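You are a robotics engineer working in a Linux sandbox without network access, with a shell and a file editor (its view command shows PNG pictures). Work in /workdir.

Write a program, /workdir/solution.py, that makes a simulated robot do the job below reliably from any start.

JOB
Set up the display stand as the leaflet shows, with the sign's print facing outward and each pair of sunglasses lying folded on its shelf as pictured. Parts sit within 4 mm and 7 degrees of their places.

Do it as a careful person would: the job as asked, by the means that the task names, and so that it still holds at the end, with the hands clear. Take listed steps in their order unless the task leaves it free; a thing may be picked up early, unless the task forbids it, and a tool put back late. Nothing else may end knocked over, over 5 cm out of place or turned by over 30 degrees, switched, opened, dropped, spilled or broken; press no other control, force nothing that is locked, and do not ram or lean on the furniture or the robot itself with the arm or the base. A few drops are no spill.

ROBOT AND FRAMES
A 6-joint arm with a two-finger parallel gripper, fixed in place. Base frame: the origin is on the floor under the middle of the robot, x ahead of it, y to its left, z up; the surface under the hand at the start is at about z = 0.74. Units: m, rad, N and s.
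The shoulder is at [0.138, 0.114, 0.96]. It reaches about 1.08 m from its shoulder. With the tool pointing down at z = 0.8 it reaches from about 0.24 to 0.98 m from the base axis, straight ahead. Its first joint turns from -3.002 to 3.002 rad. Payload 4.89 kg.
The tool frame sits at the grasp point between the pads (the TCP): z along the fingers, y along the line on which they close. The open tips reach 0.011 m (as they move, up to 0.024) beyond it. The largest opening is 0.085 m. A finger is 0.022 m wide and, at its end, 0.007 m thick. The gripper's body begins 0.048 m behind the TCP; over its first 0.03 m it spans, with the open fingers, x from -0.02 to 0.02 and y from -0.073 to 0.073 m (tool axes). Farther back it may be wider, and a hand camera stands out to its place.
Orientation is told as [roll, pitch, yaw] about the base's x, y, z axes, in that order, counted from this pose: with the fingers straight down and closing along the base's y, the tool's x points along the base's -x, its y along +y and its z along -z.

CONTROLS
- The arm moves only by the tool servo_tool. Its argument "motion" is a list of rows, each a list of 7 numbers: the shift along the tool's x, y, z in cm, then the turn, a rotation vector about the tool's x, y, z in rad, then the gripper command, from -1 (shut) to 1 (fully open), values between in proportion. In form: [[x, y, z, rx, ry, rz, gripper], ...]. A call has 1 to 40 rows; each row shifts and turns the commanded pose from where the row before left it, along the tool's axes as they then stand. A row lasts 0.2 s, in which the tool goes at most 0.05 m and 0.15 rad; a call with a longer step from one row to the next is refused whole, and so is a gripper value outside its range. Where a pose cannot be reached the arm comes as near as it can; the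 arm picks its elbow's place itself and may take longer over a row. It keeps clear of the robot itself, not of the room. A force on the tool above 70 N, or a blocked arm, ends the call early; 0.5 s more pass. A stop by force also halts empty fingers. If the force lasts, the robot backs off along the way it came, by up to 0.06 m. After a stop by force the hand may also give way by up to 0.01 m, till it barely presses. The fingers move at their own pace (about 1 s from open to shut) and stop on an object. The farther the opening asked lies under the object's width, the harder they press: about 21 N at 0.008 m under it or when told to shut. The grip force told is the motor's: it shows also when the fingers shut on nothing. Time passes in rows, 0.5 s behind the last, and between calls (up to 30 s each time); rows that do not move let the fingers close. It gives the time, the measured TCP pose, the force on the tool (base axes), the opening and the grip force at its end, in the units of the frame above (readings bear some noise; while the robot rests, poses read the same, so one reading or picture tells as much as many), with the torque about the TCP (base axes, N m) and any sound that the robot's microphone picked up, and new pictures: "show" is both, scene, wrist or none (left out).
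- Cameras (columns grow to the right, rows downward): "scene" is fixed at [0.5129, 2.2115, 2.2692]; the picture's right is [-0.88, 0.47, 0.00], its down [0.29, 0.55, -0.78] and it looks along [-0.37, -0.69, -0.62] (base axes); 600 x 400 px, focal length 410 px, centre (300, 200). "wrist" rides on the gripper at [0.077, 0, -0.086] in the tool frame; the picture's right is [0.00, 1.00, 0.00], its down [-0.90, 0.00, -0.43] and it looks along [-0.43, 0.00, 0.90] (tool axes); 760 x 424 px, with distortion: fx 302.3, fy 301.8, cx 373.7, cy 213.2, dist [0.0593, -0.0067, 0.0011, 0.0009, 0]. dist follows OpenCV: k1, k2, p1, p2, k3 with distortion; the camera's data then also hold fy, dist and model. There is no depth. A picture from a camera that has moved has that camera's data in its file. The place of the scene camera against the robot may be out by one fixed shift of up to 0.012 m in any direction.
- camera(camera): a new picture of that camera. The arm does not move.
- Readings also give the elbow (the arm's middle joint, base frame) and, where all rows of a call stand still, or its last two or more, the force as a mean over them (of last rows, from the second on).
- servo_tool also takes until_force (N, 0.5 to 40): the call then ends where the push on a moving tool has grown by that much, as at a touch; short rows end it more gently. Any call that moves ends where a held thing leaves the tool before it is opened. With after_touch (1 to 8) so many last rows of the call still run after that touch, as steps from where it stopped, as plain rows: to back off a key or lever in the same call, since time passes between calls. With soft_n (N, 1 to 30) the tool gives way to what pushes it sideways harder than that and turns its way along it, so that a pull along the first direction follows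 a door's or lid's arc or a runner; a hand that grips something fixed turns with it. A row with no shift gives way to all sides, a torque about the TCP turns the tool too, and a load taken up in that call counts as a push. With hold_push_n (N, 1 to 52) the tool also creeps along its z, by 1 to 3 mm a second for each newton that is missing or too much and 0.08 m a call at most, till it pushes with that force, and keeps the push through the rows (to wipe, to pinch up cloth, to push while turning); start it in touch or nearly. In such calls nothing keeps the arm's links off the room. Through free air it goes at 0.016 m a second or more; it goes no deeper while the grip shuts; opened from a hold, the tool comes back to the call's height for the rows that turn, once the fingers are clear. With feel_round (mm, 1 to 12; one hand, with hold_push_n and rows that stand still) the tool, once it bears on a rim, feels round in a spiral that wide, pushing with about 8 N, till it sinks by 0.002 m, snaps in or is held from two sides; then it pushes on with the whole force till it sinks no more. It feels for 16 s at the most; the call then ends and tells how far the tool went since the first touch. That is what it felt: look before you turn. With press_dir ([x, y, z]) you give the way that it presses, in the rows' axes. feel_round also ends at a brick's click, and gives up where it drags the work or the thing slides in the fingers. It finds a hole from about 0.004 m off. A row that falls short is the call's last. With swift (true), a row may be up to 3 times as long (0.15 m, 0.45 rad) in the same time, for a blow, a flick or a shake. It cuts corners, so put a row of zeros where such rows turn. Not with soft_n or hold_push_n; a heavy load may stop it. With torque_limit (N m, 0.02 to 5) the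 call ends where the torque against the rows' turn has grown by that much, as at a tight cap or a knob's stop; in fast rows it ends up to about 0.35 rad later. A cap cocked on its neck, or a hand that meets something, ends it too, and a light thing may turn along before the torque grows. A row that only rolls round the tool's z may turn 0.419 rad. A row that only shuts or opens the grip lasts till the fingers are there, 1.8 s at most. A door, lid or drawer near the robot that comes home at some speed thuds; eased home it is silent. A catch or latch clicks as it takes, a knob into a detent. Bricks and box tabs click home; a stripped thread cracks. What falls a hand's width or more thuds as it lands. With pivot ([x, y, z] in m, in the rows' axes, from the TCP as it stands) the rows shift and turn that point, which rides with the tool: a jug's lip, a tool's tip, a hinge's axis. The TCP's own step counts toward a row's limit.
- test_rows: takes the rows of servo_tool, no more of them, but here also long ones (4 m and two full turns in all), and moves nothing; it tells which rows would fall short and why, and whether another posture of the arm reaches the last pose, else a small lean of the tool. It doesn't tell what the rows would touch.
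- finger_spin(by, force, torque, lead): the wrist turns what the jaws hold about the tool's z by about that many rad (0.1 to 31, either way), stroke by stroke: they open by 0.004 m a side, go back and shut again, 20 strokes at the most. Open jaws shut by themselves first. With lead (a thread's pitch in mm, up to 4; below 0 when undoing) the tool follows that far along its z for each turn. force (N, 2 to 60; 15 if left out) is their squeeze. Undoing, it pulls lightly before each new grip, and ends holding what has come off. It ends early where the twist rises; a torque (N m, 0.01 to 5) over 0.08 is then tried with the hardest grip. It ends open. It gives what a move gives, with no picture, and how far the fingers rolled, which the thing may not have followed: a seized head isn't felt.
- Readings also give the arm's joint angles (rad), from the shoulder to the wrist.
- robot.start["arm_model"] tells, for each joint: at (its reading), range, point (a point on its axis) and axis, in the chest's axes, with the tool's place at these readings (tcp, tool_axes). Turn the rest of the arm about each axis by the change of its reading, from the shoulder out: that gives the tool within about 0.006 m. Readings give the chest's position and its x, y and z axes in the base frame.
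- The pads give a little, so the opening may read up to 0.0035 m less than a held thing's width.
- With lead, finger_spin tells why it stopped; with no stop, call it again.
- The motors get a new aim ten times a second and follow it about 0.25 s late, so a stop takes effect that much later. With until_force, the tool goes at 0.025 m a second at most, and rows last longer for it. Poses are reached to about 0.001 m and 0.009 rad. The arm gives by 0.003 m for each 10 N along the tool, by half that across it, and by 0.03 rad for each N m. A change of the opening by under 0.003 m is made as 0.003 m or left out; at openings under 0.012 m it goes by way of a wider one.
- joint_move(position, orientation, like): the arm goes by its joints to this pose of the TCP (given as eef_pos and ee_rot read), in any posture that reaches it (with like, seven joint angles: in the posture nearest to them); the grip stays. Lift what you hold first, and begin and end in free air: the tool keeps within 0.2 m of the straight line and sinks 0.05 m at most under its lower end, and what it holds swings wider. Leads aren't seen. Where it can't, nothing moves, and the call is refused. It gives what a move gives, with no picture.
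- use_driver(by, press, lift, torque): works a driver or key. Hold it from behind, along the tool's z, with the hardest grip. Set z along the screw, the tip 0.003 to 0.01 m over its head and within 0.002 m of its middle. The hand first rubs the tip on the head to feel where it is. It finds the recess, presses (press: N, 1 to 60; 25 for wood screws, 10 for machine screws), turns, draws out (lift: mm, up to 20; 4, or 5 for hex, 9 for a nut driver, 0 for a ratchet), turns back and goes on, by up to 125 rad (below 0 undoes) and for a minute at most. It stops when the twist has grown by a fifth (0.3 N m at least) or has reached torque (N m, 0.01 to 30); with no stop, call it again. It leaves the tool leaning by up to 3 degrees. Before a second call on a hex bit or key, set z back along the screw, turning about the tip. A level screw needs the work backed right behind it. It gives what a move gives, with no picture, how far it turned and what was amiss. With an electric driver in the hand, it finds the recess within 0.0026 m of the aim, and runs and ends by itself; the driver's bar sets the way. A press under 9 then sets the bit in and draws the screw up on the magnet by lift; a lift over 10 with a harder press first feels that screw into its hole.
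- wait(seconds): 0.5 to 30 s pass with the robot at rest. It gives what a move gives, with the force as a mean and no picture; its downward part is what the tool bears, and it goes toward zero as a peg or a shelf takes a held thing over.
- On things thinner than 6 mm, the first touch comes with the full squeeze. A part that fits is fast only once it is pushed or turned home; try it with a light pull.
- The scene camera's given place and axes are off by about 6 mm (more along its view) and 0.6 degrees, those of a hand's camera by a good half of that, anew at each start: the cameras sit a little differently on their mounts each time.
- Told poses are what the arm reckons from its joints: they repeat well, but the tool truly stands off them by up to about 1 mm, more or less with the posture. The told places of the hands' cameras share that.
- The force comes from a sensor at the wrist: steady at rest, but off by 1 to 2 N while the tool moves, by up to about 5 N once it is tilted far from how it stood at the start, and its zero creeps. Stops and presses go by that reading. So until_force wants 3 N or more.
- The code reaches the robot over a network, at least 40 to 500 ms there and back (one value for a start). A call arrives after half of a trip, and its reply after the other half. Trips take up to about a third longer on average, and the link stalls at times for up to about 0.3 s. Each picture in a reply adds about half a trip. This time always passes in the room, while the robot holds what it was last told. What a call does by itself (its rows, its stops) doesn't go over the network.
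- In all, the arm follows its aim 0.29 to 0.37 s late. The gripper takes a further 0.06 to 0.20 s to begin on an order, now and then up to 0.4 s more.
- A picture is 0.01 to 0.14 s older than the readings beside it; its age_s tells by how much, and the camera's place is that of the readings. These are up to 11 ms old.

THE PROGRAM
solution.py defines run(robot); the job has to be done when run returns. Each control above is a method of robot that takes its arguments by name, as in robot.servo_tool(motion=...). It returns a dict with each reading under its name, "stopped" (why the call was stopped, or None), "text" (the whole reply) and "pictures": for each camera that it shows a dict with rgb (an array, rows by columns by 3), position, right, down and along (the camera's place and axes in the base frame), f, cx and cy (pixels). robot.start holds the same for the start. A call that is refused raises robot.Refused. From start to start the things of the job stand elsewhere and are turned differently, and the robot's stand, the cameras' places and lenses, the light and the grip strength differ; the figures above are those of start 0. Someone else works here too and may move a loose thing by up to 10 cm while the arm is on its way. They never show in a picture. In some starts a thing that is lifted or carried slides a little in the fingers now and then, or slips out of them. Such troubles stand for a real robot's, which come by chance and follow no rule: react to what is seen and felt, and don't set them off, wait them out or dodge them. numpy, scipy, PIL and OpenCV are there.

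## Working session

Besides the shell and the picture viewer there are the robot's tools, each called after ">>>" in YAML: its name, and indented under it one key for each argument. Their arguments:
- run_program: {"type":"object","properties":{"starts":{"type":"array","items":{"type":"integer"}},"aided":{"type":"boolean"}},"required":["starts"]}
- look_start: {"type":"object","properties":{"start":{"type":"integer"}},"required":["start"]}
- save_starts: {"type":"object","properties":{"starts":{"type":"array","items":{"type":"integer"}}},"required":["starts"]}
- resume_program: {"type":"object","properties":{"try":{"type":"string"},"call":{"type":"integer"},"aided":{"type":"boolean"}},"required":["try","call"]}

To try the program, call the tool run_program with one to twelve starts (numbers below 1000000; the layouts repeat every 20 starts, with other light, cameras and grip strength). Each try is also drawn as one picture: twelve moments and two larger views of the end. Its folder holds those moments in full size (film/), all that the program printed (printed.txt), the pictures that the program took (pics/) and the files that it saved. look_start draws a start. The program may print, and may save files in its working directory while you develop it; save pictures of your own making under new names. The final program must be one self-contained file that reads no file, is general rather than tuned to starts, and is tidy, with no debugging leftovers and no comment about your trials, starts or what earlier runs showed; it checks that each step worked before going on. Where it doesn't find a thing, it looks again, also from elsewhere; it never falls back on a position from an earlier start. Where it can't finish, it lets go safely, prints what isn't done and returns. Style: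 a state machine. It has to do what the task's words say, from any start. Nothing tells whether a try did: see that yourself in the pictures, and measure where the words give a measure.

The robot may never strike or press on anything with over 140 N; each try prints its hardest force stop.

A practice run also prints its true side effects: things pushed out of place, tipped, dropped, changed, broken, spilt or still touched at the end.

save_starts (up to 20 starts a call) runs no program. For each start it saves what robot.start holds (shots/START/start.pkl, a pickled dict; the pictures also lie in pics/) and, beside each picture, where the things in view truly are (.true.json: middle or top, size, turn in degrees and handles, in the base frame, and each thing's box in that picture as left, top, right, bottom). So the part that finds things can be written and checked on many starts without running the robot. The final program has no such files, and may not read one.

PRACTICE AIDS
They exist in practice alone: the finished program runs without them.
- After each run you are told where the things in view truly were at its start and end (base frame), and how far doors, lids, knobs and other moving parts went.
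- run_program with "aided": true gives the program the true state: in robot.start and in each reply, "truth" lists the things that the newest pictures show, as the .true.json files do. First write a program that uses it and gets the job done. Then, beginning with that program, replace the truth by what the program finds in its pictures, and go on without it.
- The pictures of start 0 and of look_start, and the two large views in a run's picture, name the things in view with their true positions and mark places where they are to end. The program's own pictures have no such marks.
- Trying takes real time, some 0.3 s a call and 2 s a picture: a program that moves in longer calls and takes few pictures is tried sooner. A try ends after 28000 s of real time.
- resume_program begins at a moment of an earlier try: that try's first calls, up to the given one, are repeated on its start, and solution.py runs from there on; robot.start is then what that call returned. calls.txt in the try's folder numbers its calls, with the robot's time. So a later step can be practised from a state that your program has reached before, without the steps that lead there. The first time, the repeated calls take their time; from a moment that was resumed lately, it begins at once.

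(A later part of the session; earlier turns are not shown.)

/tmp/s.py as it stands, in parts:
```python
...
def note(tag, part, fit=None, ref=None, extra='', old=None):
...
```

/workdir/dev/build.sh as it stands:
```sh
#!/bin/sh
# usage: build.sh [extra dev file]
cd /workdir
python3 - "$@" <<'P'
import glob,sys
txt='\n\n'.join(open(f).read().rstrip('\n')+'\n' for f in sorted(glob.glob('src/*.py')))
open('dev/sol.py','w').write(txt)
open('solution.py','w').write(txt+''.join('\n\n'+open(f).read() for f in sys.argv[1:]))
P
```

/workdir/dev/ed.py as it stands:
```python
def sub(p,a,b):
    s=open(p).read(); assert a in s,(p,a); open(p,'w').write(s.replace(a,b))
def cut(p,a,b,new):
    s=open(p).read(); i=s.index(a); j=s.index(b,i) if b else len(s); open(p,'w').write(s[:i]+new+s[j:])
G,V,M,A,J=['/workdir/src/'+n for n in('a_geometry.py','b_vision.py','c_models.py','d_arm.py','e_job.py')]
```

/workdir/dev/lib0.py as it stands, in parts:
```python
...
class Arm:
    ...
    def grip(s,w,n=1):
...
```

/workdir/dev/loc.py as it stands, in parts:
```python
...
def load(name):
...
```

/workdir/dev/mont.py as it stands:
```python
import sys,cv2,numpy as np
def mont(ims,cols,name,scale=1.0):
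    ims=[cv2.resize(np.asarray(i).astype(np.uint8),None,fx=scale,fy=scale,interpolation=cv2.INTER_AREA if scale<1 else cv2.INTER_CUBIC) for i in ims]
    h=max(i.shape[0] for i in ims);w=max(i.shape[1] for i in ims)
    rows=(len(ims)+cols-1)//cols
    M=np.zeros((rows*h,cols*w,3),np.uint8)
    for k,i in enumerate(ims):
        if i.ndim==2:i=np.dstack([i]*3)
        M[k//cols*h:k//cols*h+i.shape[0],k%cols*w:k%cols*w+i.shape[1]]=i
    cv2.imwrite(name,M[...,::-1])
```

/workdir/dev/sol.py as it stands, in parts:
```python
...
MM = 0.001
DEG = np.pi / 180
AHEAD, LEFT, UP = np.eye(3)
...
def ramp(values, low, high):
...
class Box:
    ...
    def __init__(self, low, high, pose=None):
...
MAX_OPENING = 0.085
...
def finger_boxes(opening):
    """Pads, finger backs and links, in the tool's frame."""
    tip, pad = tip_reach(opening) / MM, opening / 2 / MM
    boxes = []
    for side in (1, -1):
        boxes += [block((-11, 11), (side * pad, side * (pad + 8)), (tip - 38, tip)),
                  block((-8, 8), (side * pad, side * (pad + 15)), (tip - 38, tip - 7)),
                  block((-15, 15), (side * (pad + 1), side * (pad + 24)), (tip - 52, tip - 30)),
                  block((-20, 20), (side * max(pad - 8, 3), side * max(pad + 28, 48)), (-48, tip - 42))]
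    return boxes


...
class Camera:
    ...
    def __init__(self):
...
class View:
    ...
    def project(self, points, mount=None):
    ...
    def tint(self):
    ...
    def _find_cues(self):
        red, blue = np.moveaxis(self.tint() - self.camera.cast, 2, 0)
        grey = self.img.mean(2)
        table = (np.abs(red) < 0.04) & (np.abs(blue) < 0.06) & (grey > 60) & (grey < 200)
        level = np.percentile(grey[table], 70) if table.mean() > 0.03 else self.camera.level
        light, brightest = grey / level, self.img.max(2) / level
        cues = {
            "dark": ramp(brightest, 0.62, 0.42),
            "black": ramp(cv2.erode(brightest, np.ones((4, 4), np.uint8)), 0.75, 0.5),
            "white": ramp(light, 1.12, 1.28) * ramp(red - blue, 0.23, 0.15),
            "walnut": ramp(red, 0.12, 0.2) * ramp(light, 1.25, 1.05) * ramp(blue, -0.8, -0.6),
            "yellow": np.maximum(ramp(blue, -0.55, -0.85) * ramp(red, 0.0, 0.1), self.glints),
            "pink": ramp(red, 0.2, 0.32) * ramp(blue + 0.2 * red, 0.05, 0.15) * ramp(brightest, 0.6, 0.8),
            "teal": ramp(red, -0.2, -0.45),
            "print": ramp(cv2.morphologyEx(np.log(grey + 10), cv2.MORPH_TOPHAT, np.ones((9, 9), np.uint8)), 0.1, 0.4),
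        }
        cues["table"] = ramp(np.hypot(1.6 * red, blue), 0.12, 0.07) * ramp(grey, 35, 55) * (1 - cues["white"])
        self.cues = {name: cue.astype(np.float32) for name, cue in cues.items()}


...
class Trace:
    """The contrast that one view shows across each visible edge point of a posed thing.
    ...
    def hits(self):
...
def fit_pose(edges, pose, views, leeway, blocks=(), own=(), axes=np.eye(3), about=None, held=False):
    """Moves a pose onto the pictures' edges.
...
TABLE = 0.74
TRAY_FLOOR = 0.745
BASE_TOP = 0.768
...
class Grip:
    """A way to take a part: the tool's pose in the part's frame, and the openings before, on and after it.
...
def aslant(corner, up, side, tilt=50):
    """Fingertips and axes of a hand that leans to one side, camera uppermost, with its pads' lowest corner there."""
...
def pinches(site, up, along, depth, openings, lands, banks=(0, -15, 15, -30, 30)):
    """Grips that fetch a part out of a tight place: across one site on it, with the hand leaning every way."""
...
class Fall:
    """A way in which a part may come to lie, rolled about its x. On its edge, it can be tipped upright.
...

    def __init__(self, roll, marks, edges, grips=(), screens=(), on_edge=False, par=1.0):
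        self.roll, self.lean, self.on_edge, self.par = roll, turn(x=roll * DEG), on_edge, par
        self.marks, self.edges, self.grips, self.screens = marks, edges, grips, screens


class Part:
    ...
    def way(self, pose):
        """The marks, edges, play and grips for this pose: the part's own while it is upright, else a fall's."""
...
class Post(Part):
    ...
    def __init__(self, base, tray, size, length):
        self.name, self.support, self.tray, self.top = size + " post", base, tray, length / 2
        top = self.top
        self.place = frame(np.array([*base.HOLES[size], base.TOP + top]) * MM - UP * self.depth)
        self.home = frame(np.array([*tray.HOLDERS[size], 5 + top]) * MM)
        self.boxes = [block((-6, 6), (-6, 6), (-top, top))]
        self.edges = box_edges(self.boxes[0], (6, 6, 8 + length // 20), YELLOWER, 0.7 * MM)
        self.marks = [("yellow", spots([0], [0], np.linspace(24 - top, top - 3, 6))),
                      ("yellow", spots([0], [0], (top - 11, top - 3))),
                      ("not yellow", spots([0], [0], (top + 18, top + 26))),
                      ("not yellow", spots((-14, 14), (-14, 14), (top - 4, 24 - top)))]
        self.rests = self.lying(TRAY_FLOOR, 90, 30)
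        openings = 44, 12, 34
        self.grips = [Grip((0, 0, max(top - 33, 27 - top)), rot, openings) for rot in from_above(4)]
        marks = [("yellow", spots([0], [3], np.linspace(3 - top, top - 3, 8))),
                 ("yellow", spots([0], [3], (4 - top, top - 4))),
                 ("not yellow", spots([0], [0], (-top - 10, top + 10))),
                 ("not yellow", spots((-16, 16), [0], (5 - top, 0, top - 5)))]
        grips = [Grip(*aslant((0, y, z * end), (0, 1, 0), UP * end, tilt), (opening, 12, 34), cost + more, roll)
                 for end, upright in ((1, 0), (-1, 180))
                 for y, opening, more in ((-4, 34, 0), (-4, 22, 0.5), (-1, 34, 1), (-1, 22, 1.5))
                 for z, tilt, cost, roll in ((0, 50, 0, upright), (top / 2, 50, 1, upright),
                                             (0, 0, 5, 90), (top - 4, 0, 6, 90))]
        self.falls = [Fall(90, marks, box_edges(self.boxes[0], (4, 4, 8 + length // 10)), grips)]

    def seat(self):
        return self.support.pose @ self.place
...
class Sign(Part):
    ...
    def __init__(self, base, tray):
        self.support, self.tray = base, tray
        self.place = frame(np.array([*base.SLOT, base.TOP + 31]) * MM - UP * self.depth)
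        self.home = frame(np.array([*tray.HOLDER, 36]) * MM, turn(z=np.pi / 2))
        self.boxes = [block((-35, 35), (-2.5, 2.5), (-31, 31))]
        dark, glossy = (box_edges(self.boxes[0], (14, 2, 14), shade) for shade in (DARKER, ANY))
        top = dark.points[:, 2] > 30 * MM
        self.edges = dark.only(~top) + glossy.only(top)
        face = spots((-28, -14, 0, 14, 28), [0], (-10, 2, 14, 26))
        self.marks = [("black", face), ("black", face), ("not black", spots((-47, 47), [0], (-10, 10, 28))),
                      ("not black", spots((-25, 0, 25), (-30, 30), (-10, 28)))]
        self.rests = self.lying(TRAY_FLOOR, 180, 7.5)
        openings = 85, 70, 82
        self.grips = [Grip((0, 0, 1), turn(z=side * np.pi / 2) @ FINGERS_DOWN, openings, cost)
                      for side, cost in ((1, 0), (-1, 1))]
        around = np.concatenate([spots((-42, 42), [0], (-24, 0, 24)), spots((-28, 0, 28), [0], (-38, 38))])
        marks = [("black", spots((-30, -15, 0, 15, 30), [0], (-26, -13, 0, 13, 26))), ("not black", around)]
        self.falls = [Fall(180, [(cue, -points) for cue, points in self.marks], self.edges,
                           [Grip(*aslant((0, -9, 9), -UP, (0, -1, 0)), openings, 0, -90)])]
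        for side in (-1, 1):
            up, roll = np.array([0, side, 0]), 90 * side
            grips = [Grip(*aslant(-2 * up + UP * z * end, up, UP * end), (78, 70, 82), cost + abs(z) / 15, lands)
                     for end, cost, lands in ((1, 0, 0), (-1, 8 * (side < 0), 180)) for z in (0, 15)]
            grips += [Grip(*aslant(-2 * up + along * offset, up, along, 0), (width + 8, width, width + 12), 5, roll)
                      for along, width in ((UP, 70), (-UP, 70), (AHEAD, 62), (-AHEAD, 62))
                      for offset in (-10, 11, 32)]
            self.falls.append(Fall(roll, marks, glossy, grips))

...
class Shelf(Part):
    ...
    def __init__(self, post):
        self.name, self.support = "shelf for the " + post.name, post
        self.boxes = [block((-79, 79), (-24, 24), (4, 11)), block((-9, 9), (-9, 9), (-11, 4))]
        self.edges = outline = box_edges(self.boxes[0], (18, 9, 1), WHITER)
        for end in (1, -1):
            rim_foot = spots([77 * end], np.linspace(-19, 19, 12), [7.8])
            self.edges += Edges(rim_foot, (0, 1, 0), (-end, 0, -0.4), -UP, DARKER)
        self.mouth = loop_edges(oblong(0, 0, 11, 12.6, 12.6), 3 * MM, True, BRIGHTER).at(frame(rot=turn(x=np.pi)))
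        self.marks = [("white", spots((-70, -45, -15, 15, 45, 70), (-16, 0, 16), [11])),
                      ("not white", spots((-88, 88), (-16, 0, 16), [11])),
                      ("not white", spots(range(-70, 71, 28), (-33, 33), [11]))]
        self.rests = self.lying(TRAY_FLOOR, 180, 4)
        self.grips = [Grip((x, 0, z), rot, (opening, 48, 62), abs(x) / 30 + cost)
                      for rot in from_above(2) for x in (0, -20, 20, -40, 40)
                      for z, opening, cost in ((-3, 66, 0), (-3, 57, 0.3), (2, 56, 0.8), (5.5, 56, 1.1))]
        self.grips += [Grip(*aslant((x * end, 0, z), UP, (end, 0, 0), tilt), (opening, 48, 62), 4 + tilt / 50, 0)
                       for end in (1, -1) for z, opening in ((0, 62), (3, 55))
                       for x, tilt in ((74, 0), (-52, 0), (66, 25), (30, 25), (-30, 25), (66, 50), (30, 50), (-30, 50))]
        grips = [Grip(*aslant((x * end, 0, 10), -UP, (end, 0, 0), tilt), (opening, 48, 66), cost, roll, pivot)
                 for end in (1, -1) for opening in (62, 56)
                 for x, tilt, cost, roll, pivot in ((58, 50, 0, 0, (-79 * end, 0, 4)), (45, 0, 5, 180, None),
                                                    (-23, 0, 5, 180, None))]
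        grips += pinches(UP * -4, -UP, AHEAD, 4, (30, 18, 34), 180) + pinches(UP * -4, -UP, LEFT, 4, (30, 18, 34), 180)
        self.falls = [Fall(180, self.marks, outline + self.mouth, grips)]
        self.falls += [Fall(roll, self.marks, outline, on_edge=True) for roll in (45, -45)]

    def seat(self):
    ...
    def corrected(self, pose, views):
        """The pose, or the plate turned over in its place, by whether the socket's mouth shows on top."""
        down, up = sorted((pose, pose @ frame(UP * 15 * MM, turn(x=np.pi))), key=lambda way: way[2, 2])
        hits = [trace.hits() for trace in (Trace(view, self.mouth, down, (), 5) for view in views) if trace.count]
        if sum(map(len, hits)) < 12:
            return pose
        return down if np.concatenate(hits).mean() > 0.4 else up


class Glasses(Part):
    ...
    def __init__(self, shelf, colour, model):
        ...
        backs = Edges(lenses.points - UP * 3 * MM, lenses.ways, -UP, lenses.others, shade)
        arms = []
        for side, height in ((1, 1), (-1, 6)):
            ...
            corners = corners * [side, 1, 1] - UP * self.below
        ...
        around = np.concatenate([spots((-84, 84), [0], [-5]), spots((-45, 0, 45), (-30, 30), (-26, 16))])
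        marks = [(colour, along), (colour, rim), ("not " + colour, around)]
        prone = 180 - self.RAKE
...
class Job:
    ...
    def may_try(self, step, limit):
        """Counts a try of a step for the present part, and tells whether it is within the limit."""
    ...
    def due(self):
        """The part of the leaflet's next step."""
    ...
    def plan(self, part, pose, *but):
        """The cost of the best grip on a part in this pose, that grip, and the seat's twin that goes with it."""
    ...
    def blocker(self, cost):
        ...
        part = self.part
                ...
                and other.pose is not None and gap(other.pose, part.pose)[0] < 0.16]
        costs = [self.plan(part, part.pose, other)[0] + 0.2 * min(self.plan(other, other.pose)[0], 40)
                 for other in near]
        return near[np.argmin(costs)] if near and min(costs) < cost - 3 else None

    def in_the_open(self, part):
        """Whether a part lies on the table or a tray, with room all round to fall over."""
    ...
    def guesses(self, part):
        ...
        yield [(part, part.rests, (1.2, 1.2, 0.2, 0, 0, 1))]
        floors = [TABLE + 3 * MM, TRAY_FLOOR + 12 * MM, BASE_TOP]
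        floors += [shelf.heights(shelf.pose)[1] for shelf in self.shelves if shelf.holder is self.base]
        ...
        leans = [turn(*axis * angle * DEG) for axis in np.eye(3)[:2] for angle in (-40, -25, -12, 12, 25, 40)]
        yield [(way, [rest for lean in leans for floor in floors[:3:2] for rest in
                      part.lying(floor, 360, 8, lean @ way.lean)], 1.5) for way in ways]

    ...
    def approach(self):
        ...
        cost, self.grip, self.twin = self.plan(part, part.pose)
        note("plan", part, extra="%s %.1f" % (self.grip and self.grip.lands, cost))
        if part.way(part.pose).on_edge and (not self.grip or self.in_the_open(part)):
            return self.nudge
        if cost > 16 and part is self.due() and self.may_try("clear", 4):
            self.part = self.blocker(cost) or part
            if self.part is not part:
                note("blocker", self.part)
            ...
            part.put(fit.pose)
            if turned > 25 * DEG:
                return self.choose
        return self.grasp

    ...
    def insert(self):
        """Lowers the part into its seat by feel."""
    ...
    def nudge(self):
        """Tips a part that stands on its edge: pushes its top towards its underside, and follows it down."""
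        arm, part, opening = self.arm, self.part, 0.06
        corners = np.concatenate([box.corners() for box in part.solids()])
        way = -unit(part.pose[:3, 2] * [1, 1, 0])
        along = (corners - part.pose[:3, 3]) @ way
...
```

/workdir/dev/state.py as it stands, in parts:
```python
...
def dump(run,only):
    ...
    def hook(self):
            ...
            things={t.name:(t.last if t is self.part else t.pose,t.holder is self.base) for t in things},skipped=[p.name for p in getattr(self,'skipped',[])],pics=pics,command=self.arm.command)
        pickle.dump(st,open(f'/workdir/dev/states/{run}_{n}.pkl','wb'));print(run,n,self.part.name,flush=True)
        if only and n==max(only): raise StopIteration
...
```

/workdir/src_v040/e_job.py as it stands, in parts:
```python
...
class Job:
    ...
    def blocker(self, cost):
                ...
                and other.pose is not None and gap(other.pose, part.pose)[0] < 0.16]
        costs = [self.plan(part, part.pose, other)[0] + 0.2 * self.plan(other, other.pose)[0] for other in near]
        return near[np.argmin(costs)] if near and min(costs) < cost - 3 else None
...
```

```bash
cd /workdir && python3 - <<'EOF'
import sys; sys.path.insert(0,'/workdir/dev')
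from ed import *
sub(M,"""                                             (0, 0, 5, 90), (top - 4, 0, 6, 90))]
""","""                                             (0, 0, 5, 90), (top - 4, 0, 6, 90))]
        grips += [Grip(*aslant((3 * side, -3, 0), LEFT, AHEAD * side, 0), np.add((16, 0, 16), length), 6, 90)
                  for side in (1, -1) if (length + 16) * MM < MAX_OPENING]
""")
sub(M,"""        self.falls = [Fall(180, [(cue, -points) for cue, points in self.marks], self.edges,
                           [Grip(*aslant((0, -9, 9), -UP, (0, -1, 0)), openings, 0, -90)])]
""","""        grips = [Grip(*aslant((0, 9 * side, 9), -UP, LEFT * side, tilt), openings, cost, lands)
                 for side, tilt, cost, lands in ((-1, 50, 0, -90), (1, 50, 9, 90), (-1, 0, 5, 180), (1, 0, 5, 180))]
        self.falls = [Fall(180, [(cue, -points) for cue, points in self.marks], self.edges, grips)]
""")
sub(M,"""        self.falls += [Fall(roll, self.marks, outline, on_edge=True) for roll in (45, -45)]
""","""        for side in (1, -1):
            grips = [grip for x in (-62, -35, 35, 62) for grip in pinches(
                (x, 24 * side, 7.5), LEFT * side, AHEAD, 11, (38, 7, 38), 45 * side, (0, -15, 15))]
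            self.falls.append(Fall(45 * side, self.marks, outline, grips, on_edge=True))
""")
sub(M,"""        hits = [trace.hits() for trace in (Trace(view, self.mouth, down, (), 5) for view in views) if trace.count]
        if sum(map(len, hits)) < 12:
            return pose
        return down if np.concatenate(hits).mean() > 0.4 else up
""","""        mouth = fit_pose(self.mouth, down, views, (2, 2, 2, 0, 0, 0))
        return down if mouth.quality > 0.5 else up if mouth.shown > 0.7 else pose
""")
sub(M,"def __init__(self, roll, marks, edges, grips=(), screens=()","def __init__(self, roll, marks, edges, grips, screens=()")
sub(J,"""        if part.way(part.pose).on_edge and (not self.grip or self.in_the_open(part)):
            return self.nudge
        if cost > 16 and part is self.due() and self.may_try("clear", 4):
""","""        if part.way(part.pose).on_edge and (
                self.in_the_open(part) or self.tries["nudge", part] < self.tries["put aside", part] + 2 * (cost > 20)):
            return self.nudge
        if cost > 16 and part is self.due() and self.may_try("clear", 6):
""")
sub(J,"""        note("plan", part, extra="%s %.1f" % (self.grip and self.grip.lands, cost))""","""        note("plan", part, extra="%s %.1f" % (self.grip.lands, cost))""")
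sub(J,"""        arm, part, opening = self.arm, self.part, 0.06
""","""        arm, part, opening = self.arm, self.part, 0.06
        self.tries["nudge", part] += 1
""")
sub(J,"0.2 * min(self.plan(other, other.pose)[0], 40)\n                 for other in near]","0.2 * self.plan(other, other.pose)[0] for other in near]")
sub(J,"""            if turned > 25 * DEG:
                return self.choose""","""            if turned > 25 * DEG:
                return self.approach""")
EOF
dev/build.sh; cat dev/o1.txt
```

```text
043_start54 41 short post
```

```bash
cd /workdir && cat dev/o1.txt; pgrep -fa state.py
```

```text
043_start54 41 short post
043_start51 196 shelf for the short post
043_start51 420 pink sunglasses
043_start50 350 yellow sunglasses
043_start52 62 medium post
043_start52 75 shelf for the tall post
043_start52 221 sign
043_start56 341 shelf for the tall post
```

```bash
cd /workdir && timeout 580 python3 dev/loc.py 043_start54_41 043_start51_196 043_start56_341 043_start52_62 043_start52_221 | cut -c1-330;  V=1 timeout 400 python3 dev/loc.py 043_start50_350 043_start51_420 | cut -c1-170 | grep -v 'q0.[0-3]'
```

```text
043_start54_41 short post 5s  short pos q0.68 s1.00 at [ 0.469 -0.228  0.748] yaw 50.8 E[ 0.4  1.7 -0.8] 1 t90 merit 0.46 slant 91
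    plan 8.2 (90, np.float64(0.066), 'tilt 1') 0.2s
043_start51_196 shelf for the short post 4s  sh-short  q0.98 s1.00 at [ 0.523 -0.341  0.783] yaw -152.5 E[-0.4  0.4  0.1] 0 t47 merit 0.87 slant 45
    plan 6.3 (45, np.float64(0.038), 'tilt 45') 0.1s
043_start56_341 shelf for the tall post 4s  sh-tall p q1.00 s0.98 at [ 0.444 -0.342  0.783] yaw -52.1 E[-0.4  0.   0.3] -0 t47 merit 0.77 slant 45
    plan 39.7 (45, np.float64(0.038), 'tilt 30') 0.2s
043_start52_62 medium post 7s  sh-short  q0.77 s1.00 at [ 0.742 -0.145  0.756] yaw 45.6 E[ 0.3 -0.7 -0. ] -0 t0 merit 0.72 slant 0 |  sh-tall p q0.65 s1.00 at [ 0.688 -0.085  0.77 ] yaw 44.9 E[-0.8  0.5 -7.3] -0 t163 merit 0.60 slant 180 |  medium po q0.86 s0.40 at [ 0.701 -0.101  0.757] yaw -27.4 E[-1.6  5.9 -1.7] -0 t90 merit 
    plan 36.8 (180, np.float64(0.034), 'tilt 48') 0.3s
043_start52_221 sign 2s  sign     q0.89 s1.00 at [ 0.364 -0.637  0.77 ] yaw -40.0 E[0.6 0.3 0.6] 0 t180 merit 0.70 slant 180
    plan 5.4 (180, np.float64(0.085), 'tilt 0') 0.0s
  search [(0.53, [0.427, -0.321, 0.763]), (0.53, [0.433, -0.372, 0.763]), (0.53, [0.34, -0.33, 0.763]), (0.52, [0.421, -0.348, 0.763])]
  search [(0.61, [0.367, -0.294, 0.825]), (0.54, [0.433, -0.372, 0.761]), (0.53, [0.43, -0.342, 0.761]), (0.52, [0.466, -0.318, 0.761])]
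   fit [ 0.363 -0.296  0.823] up [-0.028  0.394  0.919] q0.66 s1.00  E[ 0.8 -1.3 -1.4] -180 t56
  search [(0.5, [0.475, -0.396, 0.811]), (0.5, [0.205, -0.468, 0.748]), (0.5, [0.466, -0.378, 0.811]), (0.49, [0.352, -0.306, 0.773])]
  search [(0.49, [0.358, -0.3, 0.794]), (0.49, [0.364, -0.318, 0.769]), (0.49, [0.349, -0.282, 0.794]), (0.49, [0.37, -0.282, 0.794])]
  search [(0.49, [0.367, -0.294, 0.827]), (0.49, [0.361, -0.312, 0.778]), (0.49, [0.499, -0.468, 0.896]), (0.48, [0.358, -0.333, 0.778])]
  search [(0.57, [0.364, -0.3, 0.815]), (0.57, [0.364, -0.279, 0.803]), (0.55, [0.403, -0.339, 0.803]), (0.54, [0.349, -0.339, 0.77])]
   fit [ 0.363 -0.298  0.819] up [ 0.321 -0.208  0.924] q0.41 s0.69  E[-0.9  0.7 -6.1] 5 t56
   fit [ 0.412 -0.343  0.803] up [0.479 0.334 0.812] q0.40 s0.92  E[-69.7   9.2  10.5] -168 t56
  search [(0.5, [0.355, -0.303, 0.777]), (0.49, [0.433, -0.339, 0.778]), (0.49, [0.391, -0.324, 0.787]), (0.49, [0.373, -0.306, 0.781])]
  search [(0.51, [0.355, -0.297, 0.783]), (0.5, [0.406, -0.324, 0.808]), (0.5, [0.463, -0.39, 0.808]), (0.49, [0.379, -0.3, 0.822])]
  search [(0.52, [0.37, -0.288, 0.803]), (0.51, [0.409, -0.33, 0.805]), (0.5, [0.397, -0.312, 0.803]), (0.49, [0.388, -0.33, 0.803])]
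   fit [ 0.369 -0.287  0.808] up [-0.314 -0.94  -0.136] q0.40 s0.61  E[ 4.2 14.7 14.2] 13 t56
043_start50_350 yellow sunglasses 4s  yellow su q0.66 s1.00 at [ 0.363 -0.296  0.823] yaw 129.4 E[ 0.8 -1.3 -1.4] -180 t56 merit 0.48 slant 23
    plan 7.5 (0, np.float64(0.036000000000000004), 'tilt 8') 0.2s
  search [(0.49, [0.451, -0.419, 0.763]), (0.48, [0.454, -0.347, 0.763]), (0.47, [0.445, -0.401, 0.763]), (0.47, [0.454, -0.365, 0.763])]
  search [(0.5, [0.448, -0.404, 0.761]), (0.5, [0.454, -0.347, 0.761]), (0.48, [0.136, -0.317, 0.894]), (0.48, [0.451, -0.422, 0.761])]
  search [(0.51, [0.409, -0.578, 0.748]), (0.46, [0.391, -0.59, 0.748]), (0.46, [0.283, -0.515, 0.762]), (0.45, [0.412, -0.596, 0.748])]
  search [(0.47, [0.283, -0.509, 0.769]), (0.45, [0.304, -0.506, 0.783]), (0.43, [0.139, -0.611, 0.902]), (0.43, [0.262, -0.527, 0.769])]
  search [(0.54, [0.283, -0.518, 0.778]), (0.48, [0.301, -0.506, 0.789]), (0.46, [0.262, -0.527, 0.778]), (0.43, [0.244, -0.53, 0.778])]
   fit [ 0.288 -0.523  0.768] up [ 0.007 -0.993  0.115] q0.68 s1.00  E[-0.  -3.5 -0. ] -1 t83
  search [(0.51, [0.403, -0.578, 0.77]), (0.48, [0.439, -0.425, 0.77]), (0.47, [0.439, -0.407, 0.765]), (0.46, [0.454, -0.347, 0.765])]
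  search [(0.49, [0.403, -0.584, 0.752]), (0.47, [0.271, -0.518, 0.762]), (0.46, [0.421, -0.581, 0.752]), (0.46, [0.403, -0.566, 0.752])]
  search [(0.5, [0.289, -0.524, 0.768]), (0.48, [0.277, -0.506, 0.764]), (0.47, [0.454, -0.362, 0.834]), (0.46, [0.295, -0.503, 0.77])]
  search [(0.57, [0.286, -0.518, 0.767]), (0.5, [0.301, -0.497, 0.764]), (0.48, [0.268, -0.524, 0.778]), (0.45, [0.244, -0.53, 0.764])]
   fit [ 0.288 -0.523  0.768] up [ 0.008 -0.993  0.117] q0.69 s1.00  E[-0.2 -2.7  0.1] -1 t83
043_start51_420 pink sunglasses 3s NOT FOUND
```

```bash
cd /workdir && cat > dev/t_cue.py <<'EOF'
import sys,numpy as np,cv2
from loc import *
ims=[]
for name,P,cue in eval(sys.argv[1]):
    job,views,st=load(name)
    for v in views[::2]:
        u=v.project(np.array(P));red,blue=np.moveaxis(v.tint()-v.camera.cast,2,0)
        b=v.img.max(2)/135
        new=eval(sys.argv[2])[cue]
        for im in (v.img,np.dstack([v.cue(cue)*255]*3),np.dstack([new*255]*3)):
            ims.append(cv2.resize(cv2.getRectSubPix(im.clip(0,255).astype(np.uint8),(200,200),tuple(map(float,u))),None,fx=1.2,fy=1.2))
mont(ims,6,'/workdir/dev/a.png')
EOF
python3 dev/t_cue.py "[('043_start51_420',(.288,-.523,.765),'pink'),('040_start43_325',(.384,-.121,.765),'pink'),('036_start39_260',(.391,-.322,.764),'pink'),('043_start50_350',(.363,-.297,.825),'yellow')]" "dict(pink=S.ramp(red,.18,.3)*S.ramp(blue+.2*red,-.06,.06)*S.ramp(b,.6,.8),yellow=S.ramp(blue,-.45,-.75)*S.ramp(red,0,.1))"
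```

```text
(no output)
```

View /workdir/dev/a.png

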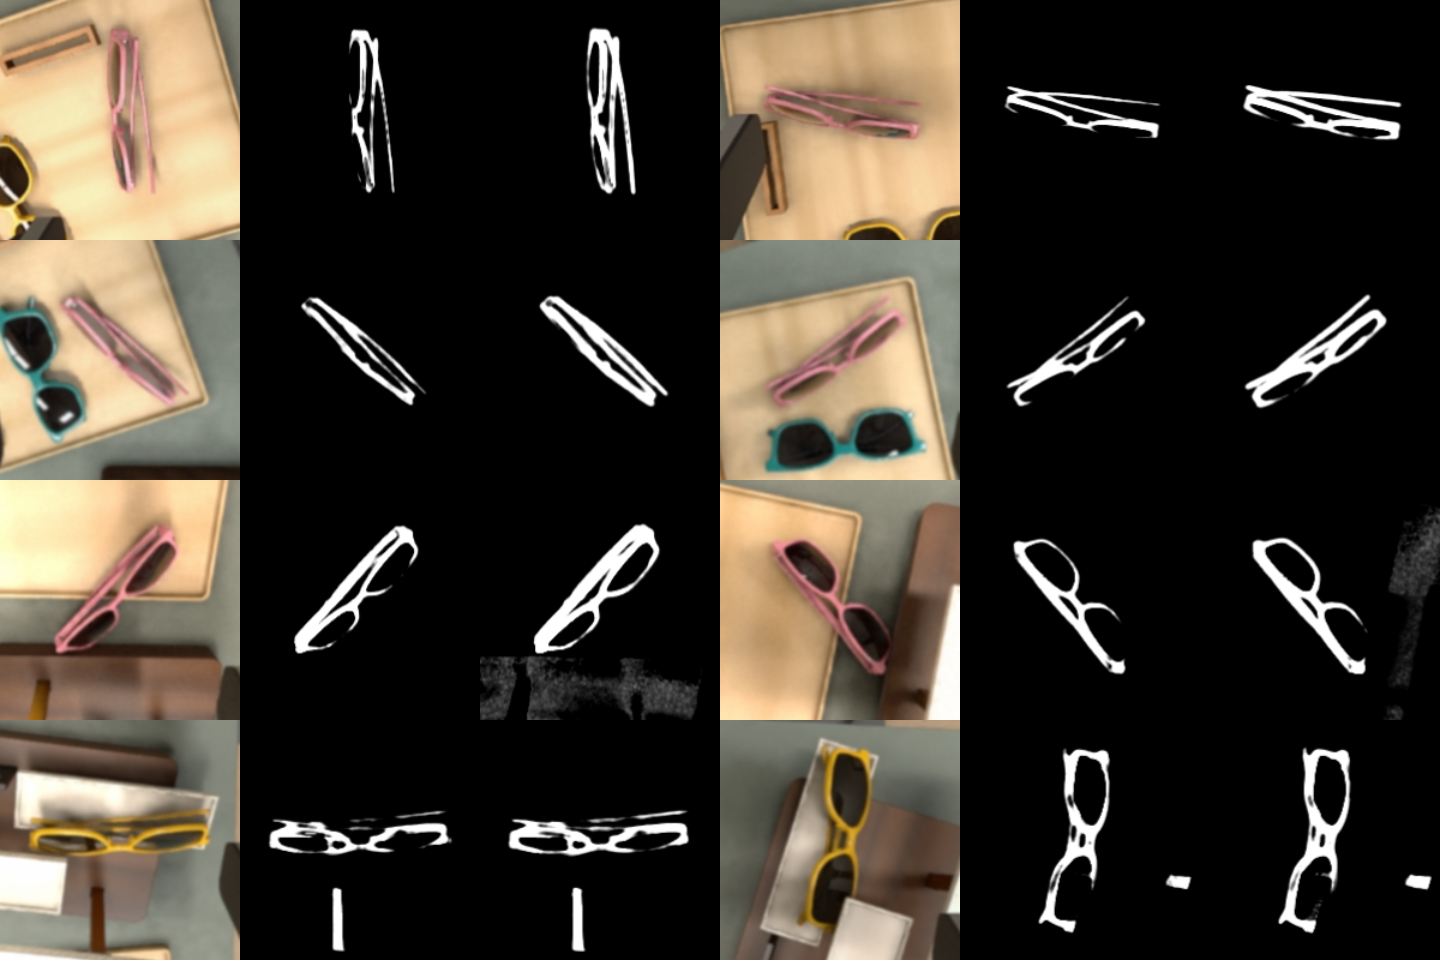

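```bash
cd /workdir && python3 - <<'EOF'
import sys; sys.path.insert(0,'/workdir/dev')
from ed import *
sub(V,"""        cues["table"] =""","""        cues.update({"near " + name: cv2.dilate(cues[name], np.ones((5, 5))) for name in ("yellow", "teal", "pink")})
        cues["table"] =""")
sub(V,"ramp(blue + 0.2 * red, 0.05, 0.15)","ramp(blue + 0.2 * red, 0.02, 0.12)")
sub(M,"""marks = [(colour, along), (colour, rim), ("not " + colour, around)]""","""marks = [("near " + colour, along), ("near " + colour, rim), ("not " + colour, around)]""")
sub(J,"floors = [TABLE + 3 * MM, TRAY_FLOOR + 12 * MM, BASE_TOP]","floors = [TRAY_FLOOR + 12 * MM, TABLE + 3 * MM, BASE_TOP]")
sub(J,"for floor in floors[:3:2] for rest in","for floor in floors[1:] for rest in")
EOF
dev/build.sh; timeout 580 python3 dev/loc.py 043_start50_350 043_start51_420 040_start43_325 036_start39_260 036_start39_287 036_start47_265 023_start12_348 023_start12_386 023_start15_180 023_start15_271 023_start15_313 023_start4_293 023_start4_362 017_start1_331 017_start1_373 017_start1_411 | cut -c1-200
```

```text
043_start50_350 yellow sunglasses 4s  yellow su q1.00 s0.92 at [ 0.362 -0.297  0.825] yaw -50.7 E[-0.5  0.1 -0.6] 0 t56 merit 0.75 slant 58
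    plan 6.2 (-88, np.float64(0.018000000000000002), 'tilt 51') 0.1s
043_start51_420 pink sunglasses 9s  pink sung q0.68 s1.00 at [ 0.288 -0.522  0.768] yaw -158.8 E[-0.1 -3.6 -0. ] -1 t83 merit 0.48 slant 83
    plan 6.3 (-88, np.float64(0.018000000000000002), 'tilt 26') 0.1s
040_start43_325 pink sunglasses 9s  pink sung q0.66 s1.00 at [ 0.384 -0.121  0.765] yaw -75.0 E[-0.2 -0.5 -0.4] -0 t83 merit 0.52 slant 88
    plan 6.0 (-88, np.float64(0.018000000000000002), 'tilt 21') 0.0s
036_start39_260 pink sunglasses 3s  pink sung q0.88 s0.99 at [ 0.391 -0.322  0.764] yaw 179.3 merit 0.77 slant 30
    plan 7.3 (0, np.float64(0.036000000000000004), 'tilt 55') 0.3s
036_start39_287 pink sunglasses 6s  pink sung q0.98 s0.70 at [ 0.381 -0.338  0.753] yaw -174.0 merit 0.83 slant 145 |  sample tr q0.08 s0.58 at [ 0.541 -0.559  0.74 ] yaw -116.9 
    plan 0.3 (0, np.float64(0.058), 'tilt 42') 0.0s
036_start47_265 pink sunglasses 4s  pink sung q0.97 s0.99 at [0.809 0.074 0.76 ] yaw -15.3 E[-0.2 -0.2  0.4] -0 t83 merit 0.85 slant 84
    plan 6.0 (-88, np.float64(0.018000000000000002), 'tilt 25') 0.0s
023_start12_348 teal sunglasses 5s  teal sung q0.83 s0.94 at [ 0.561 -0.402  0.762] yaw -146.1 E[-1.8  0.2  0.4] -0 t92 merit 0.69 slant 88
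    plan 6.3 (-88, np.float64(0.018000000000000002), 'tilt 21') 0.1s
023_start12_386 pink sunglasses 5s  pink sung q0.92 s0.72 at [ 0.352 -0.312  0.751] yaw -107.5 E[0.1 0.3 1. ] 1 t155 merit 0.77 slant 151
    plan 6.2 (161, np.float64(0.026000000000000002), 'tilt 12') 0.1s
023_start15_180 yellow sunglasses 5s  yellow su q1.00 s0.99 at [ 0.292 -0.438  0.76 ] yaw -45.3 E[-0.  -0.4  0.2] 1 t83 merit 0.87 slant 84
    plan 6.2 (-88, np.float64(0.018000000000000002), 'tilt 25') 0.1s
023_start15_271 teal sunglasses 3s  teal sung q1.00 s1.00 at [ 0.27  -0.547  0.764] yaw 129.8 E[-0.2 -0.3 -0.8] -0 t0 merit 0.85 slant 0
    plan 0.1 (None, np.float64(0.06), 'tilt 0') 0.0s
023_start15_313 pink sunglasses 2s  pink sung q1.00 s1.00 at [ 0.192 -0.476  0.765] yaw -114.7 E[-0.4  0.5 -0.1] 0 t7 merit 0.85 slant 6
    plan 0.1 (None, np.float64(0.06), 'tilt 6') 0.0s
023_start4_293 yellow sunglasses 3s  yellow su q0.92 s0.70 at [ 0.558 -0.42   0.744] yaw 50.2 E[0.1 1.2 0.2] 0 t161 merit 0.80 slant 161
    plan 31.1 (161, np.float64(0.026000000000000002), 'tilt 52') 0.6s
023_start4_362 pink sunglasses 2s  pink sung q0.98 s0.98 at [ 0.359 -0.359  0.766] yaw 136.4 E[-0.2  0.2  0.2] 0 t10 merit 0.89 slant 9
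    plan 0.5 (None, np.float64(0.06), 'tilt 9') 0.0s
017_start1_331 shelf for the tall post 4s  sh-tall p q0.87 s1.00 at [ 0.677 -0.198  0.756] yaw -15.6 E[-1.2  1.4  0.1] 0 t12 merit 0.77 slant 12
    plan 1.0 (None, np.float64(0.056), 'tilt 12') 0.1s
017_start1_373 yellow sunglasses 3s  yellow su q1.00 s0.73 at [ 0.589 -0.413  0.744] yaw -113.1 E[-0.8  0.7  0.7] -0 t161 merit 0.84 slant 161
    plan 7.7 (161, np.float64(0.026000000000000002), 'tilt 0') 0.2s
017_start1_411 pink sunglasses 2s  pink sung q0.99 s1.00 at [ 0.262 -0.408  0.763] yaw -159.4 E[-1.1 -1.1  0.2] -0 t1 merit 0.89 slant 0
    plan 0.3 (None, np.float64(0.06), 'tilt 0') 0.0s
```

```bash
cd /workdir; (timeout 500 python3 dev/mc.py Post 5; timeout 200 python3 dev/mc.py Sign 6) > dev/o1.txt 2>&1 & cd /workdir; timeout 280 python3 dev/mc.py Shelf 3; timeout 280 python3 dev/mc.py Glasses 2; wait; cat dev/o1.txt
```

```text
Shelf 0 162 >20: 0.01  >12: 0.02  >8: 0.02
Shelf 180 162 >20: 0.00  >12: 0.00  >8: 0.00
Shelf 45 162 >20: 0.09  >12: 0.10  >8: 0.14
Shelf -45 162 >20: 0.03  >12: 0.03  >8: 0.08
123s
Glasses 0 107 >20: 0.07  >12: 0.10  >8: 0.28
Glasses 161 107 >20: 0.02  >12: 0.03  >8: 0.15
Glasses 65 108 >20: 0.02  >12: 0.03  >8: 0.09
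Glasses -88 108 >20: 0.03  >12: 0.03  >8: 0.07
113s
Post 0 270 >20: 0.00  >12: 0.00  >8: 0.00
Post 90 270 >20: 0.35  >12: 0.40  >8: 0.50
73s
Sign 0 108 >20: 0.03  >12: 0.03  >8: 0.04
Sign 180 108 >20: 0.12  >12: 0.21  >8: 0.30
Sign -90 108 >20: 0.03  >12: 0.05  >8: 0.06
Sign 90 108 >20: 0.04  >12: 0.06  >8: 0.06
52s
```

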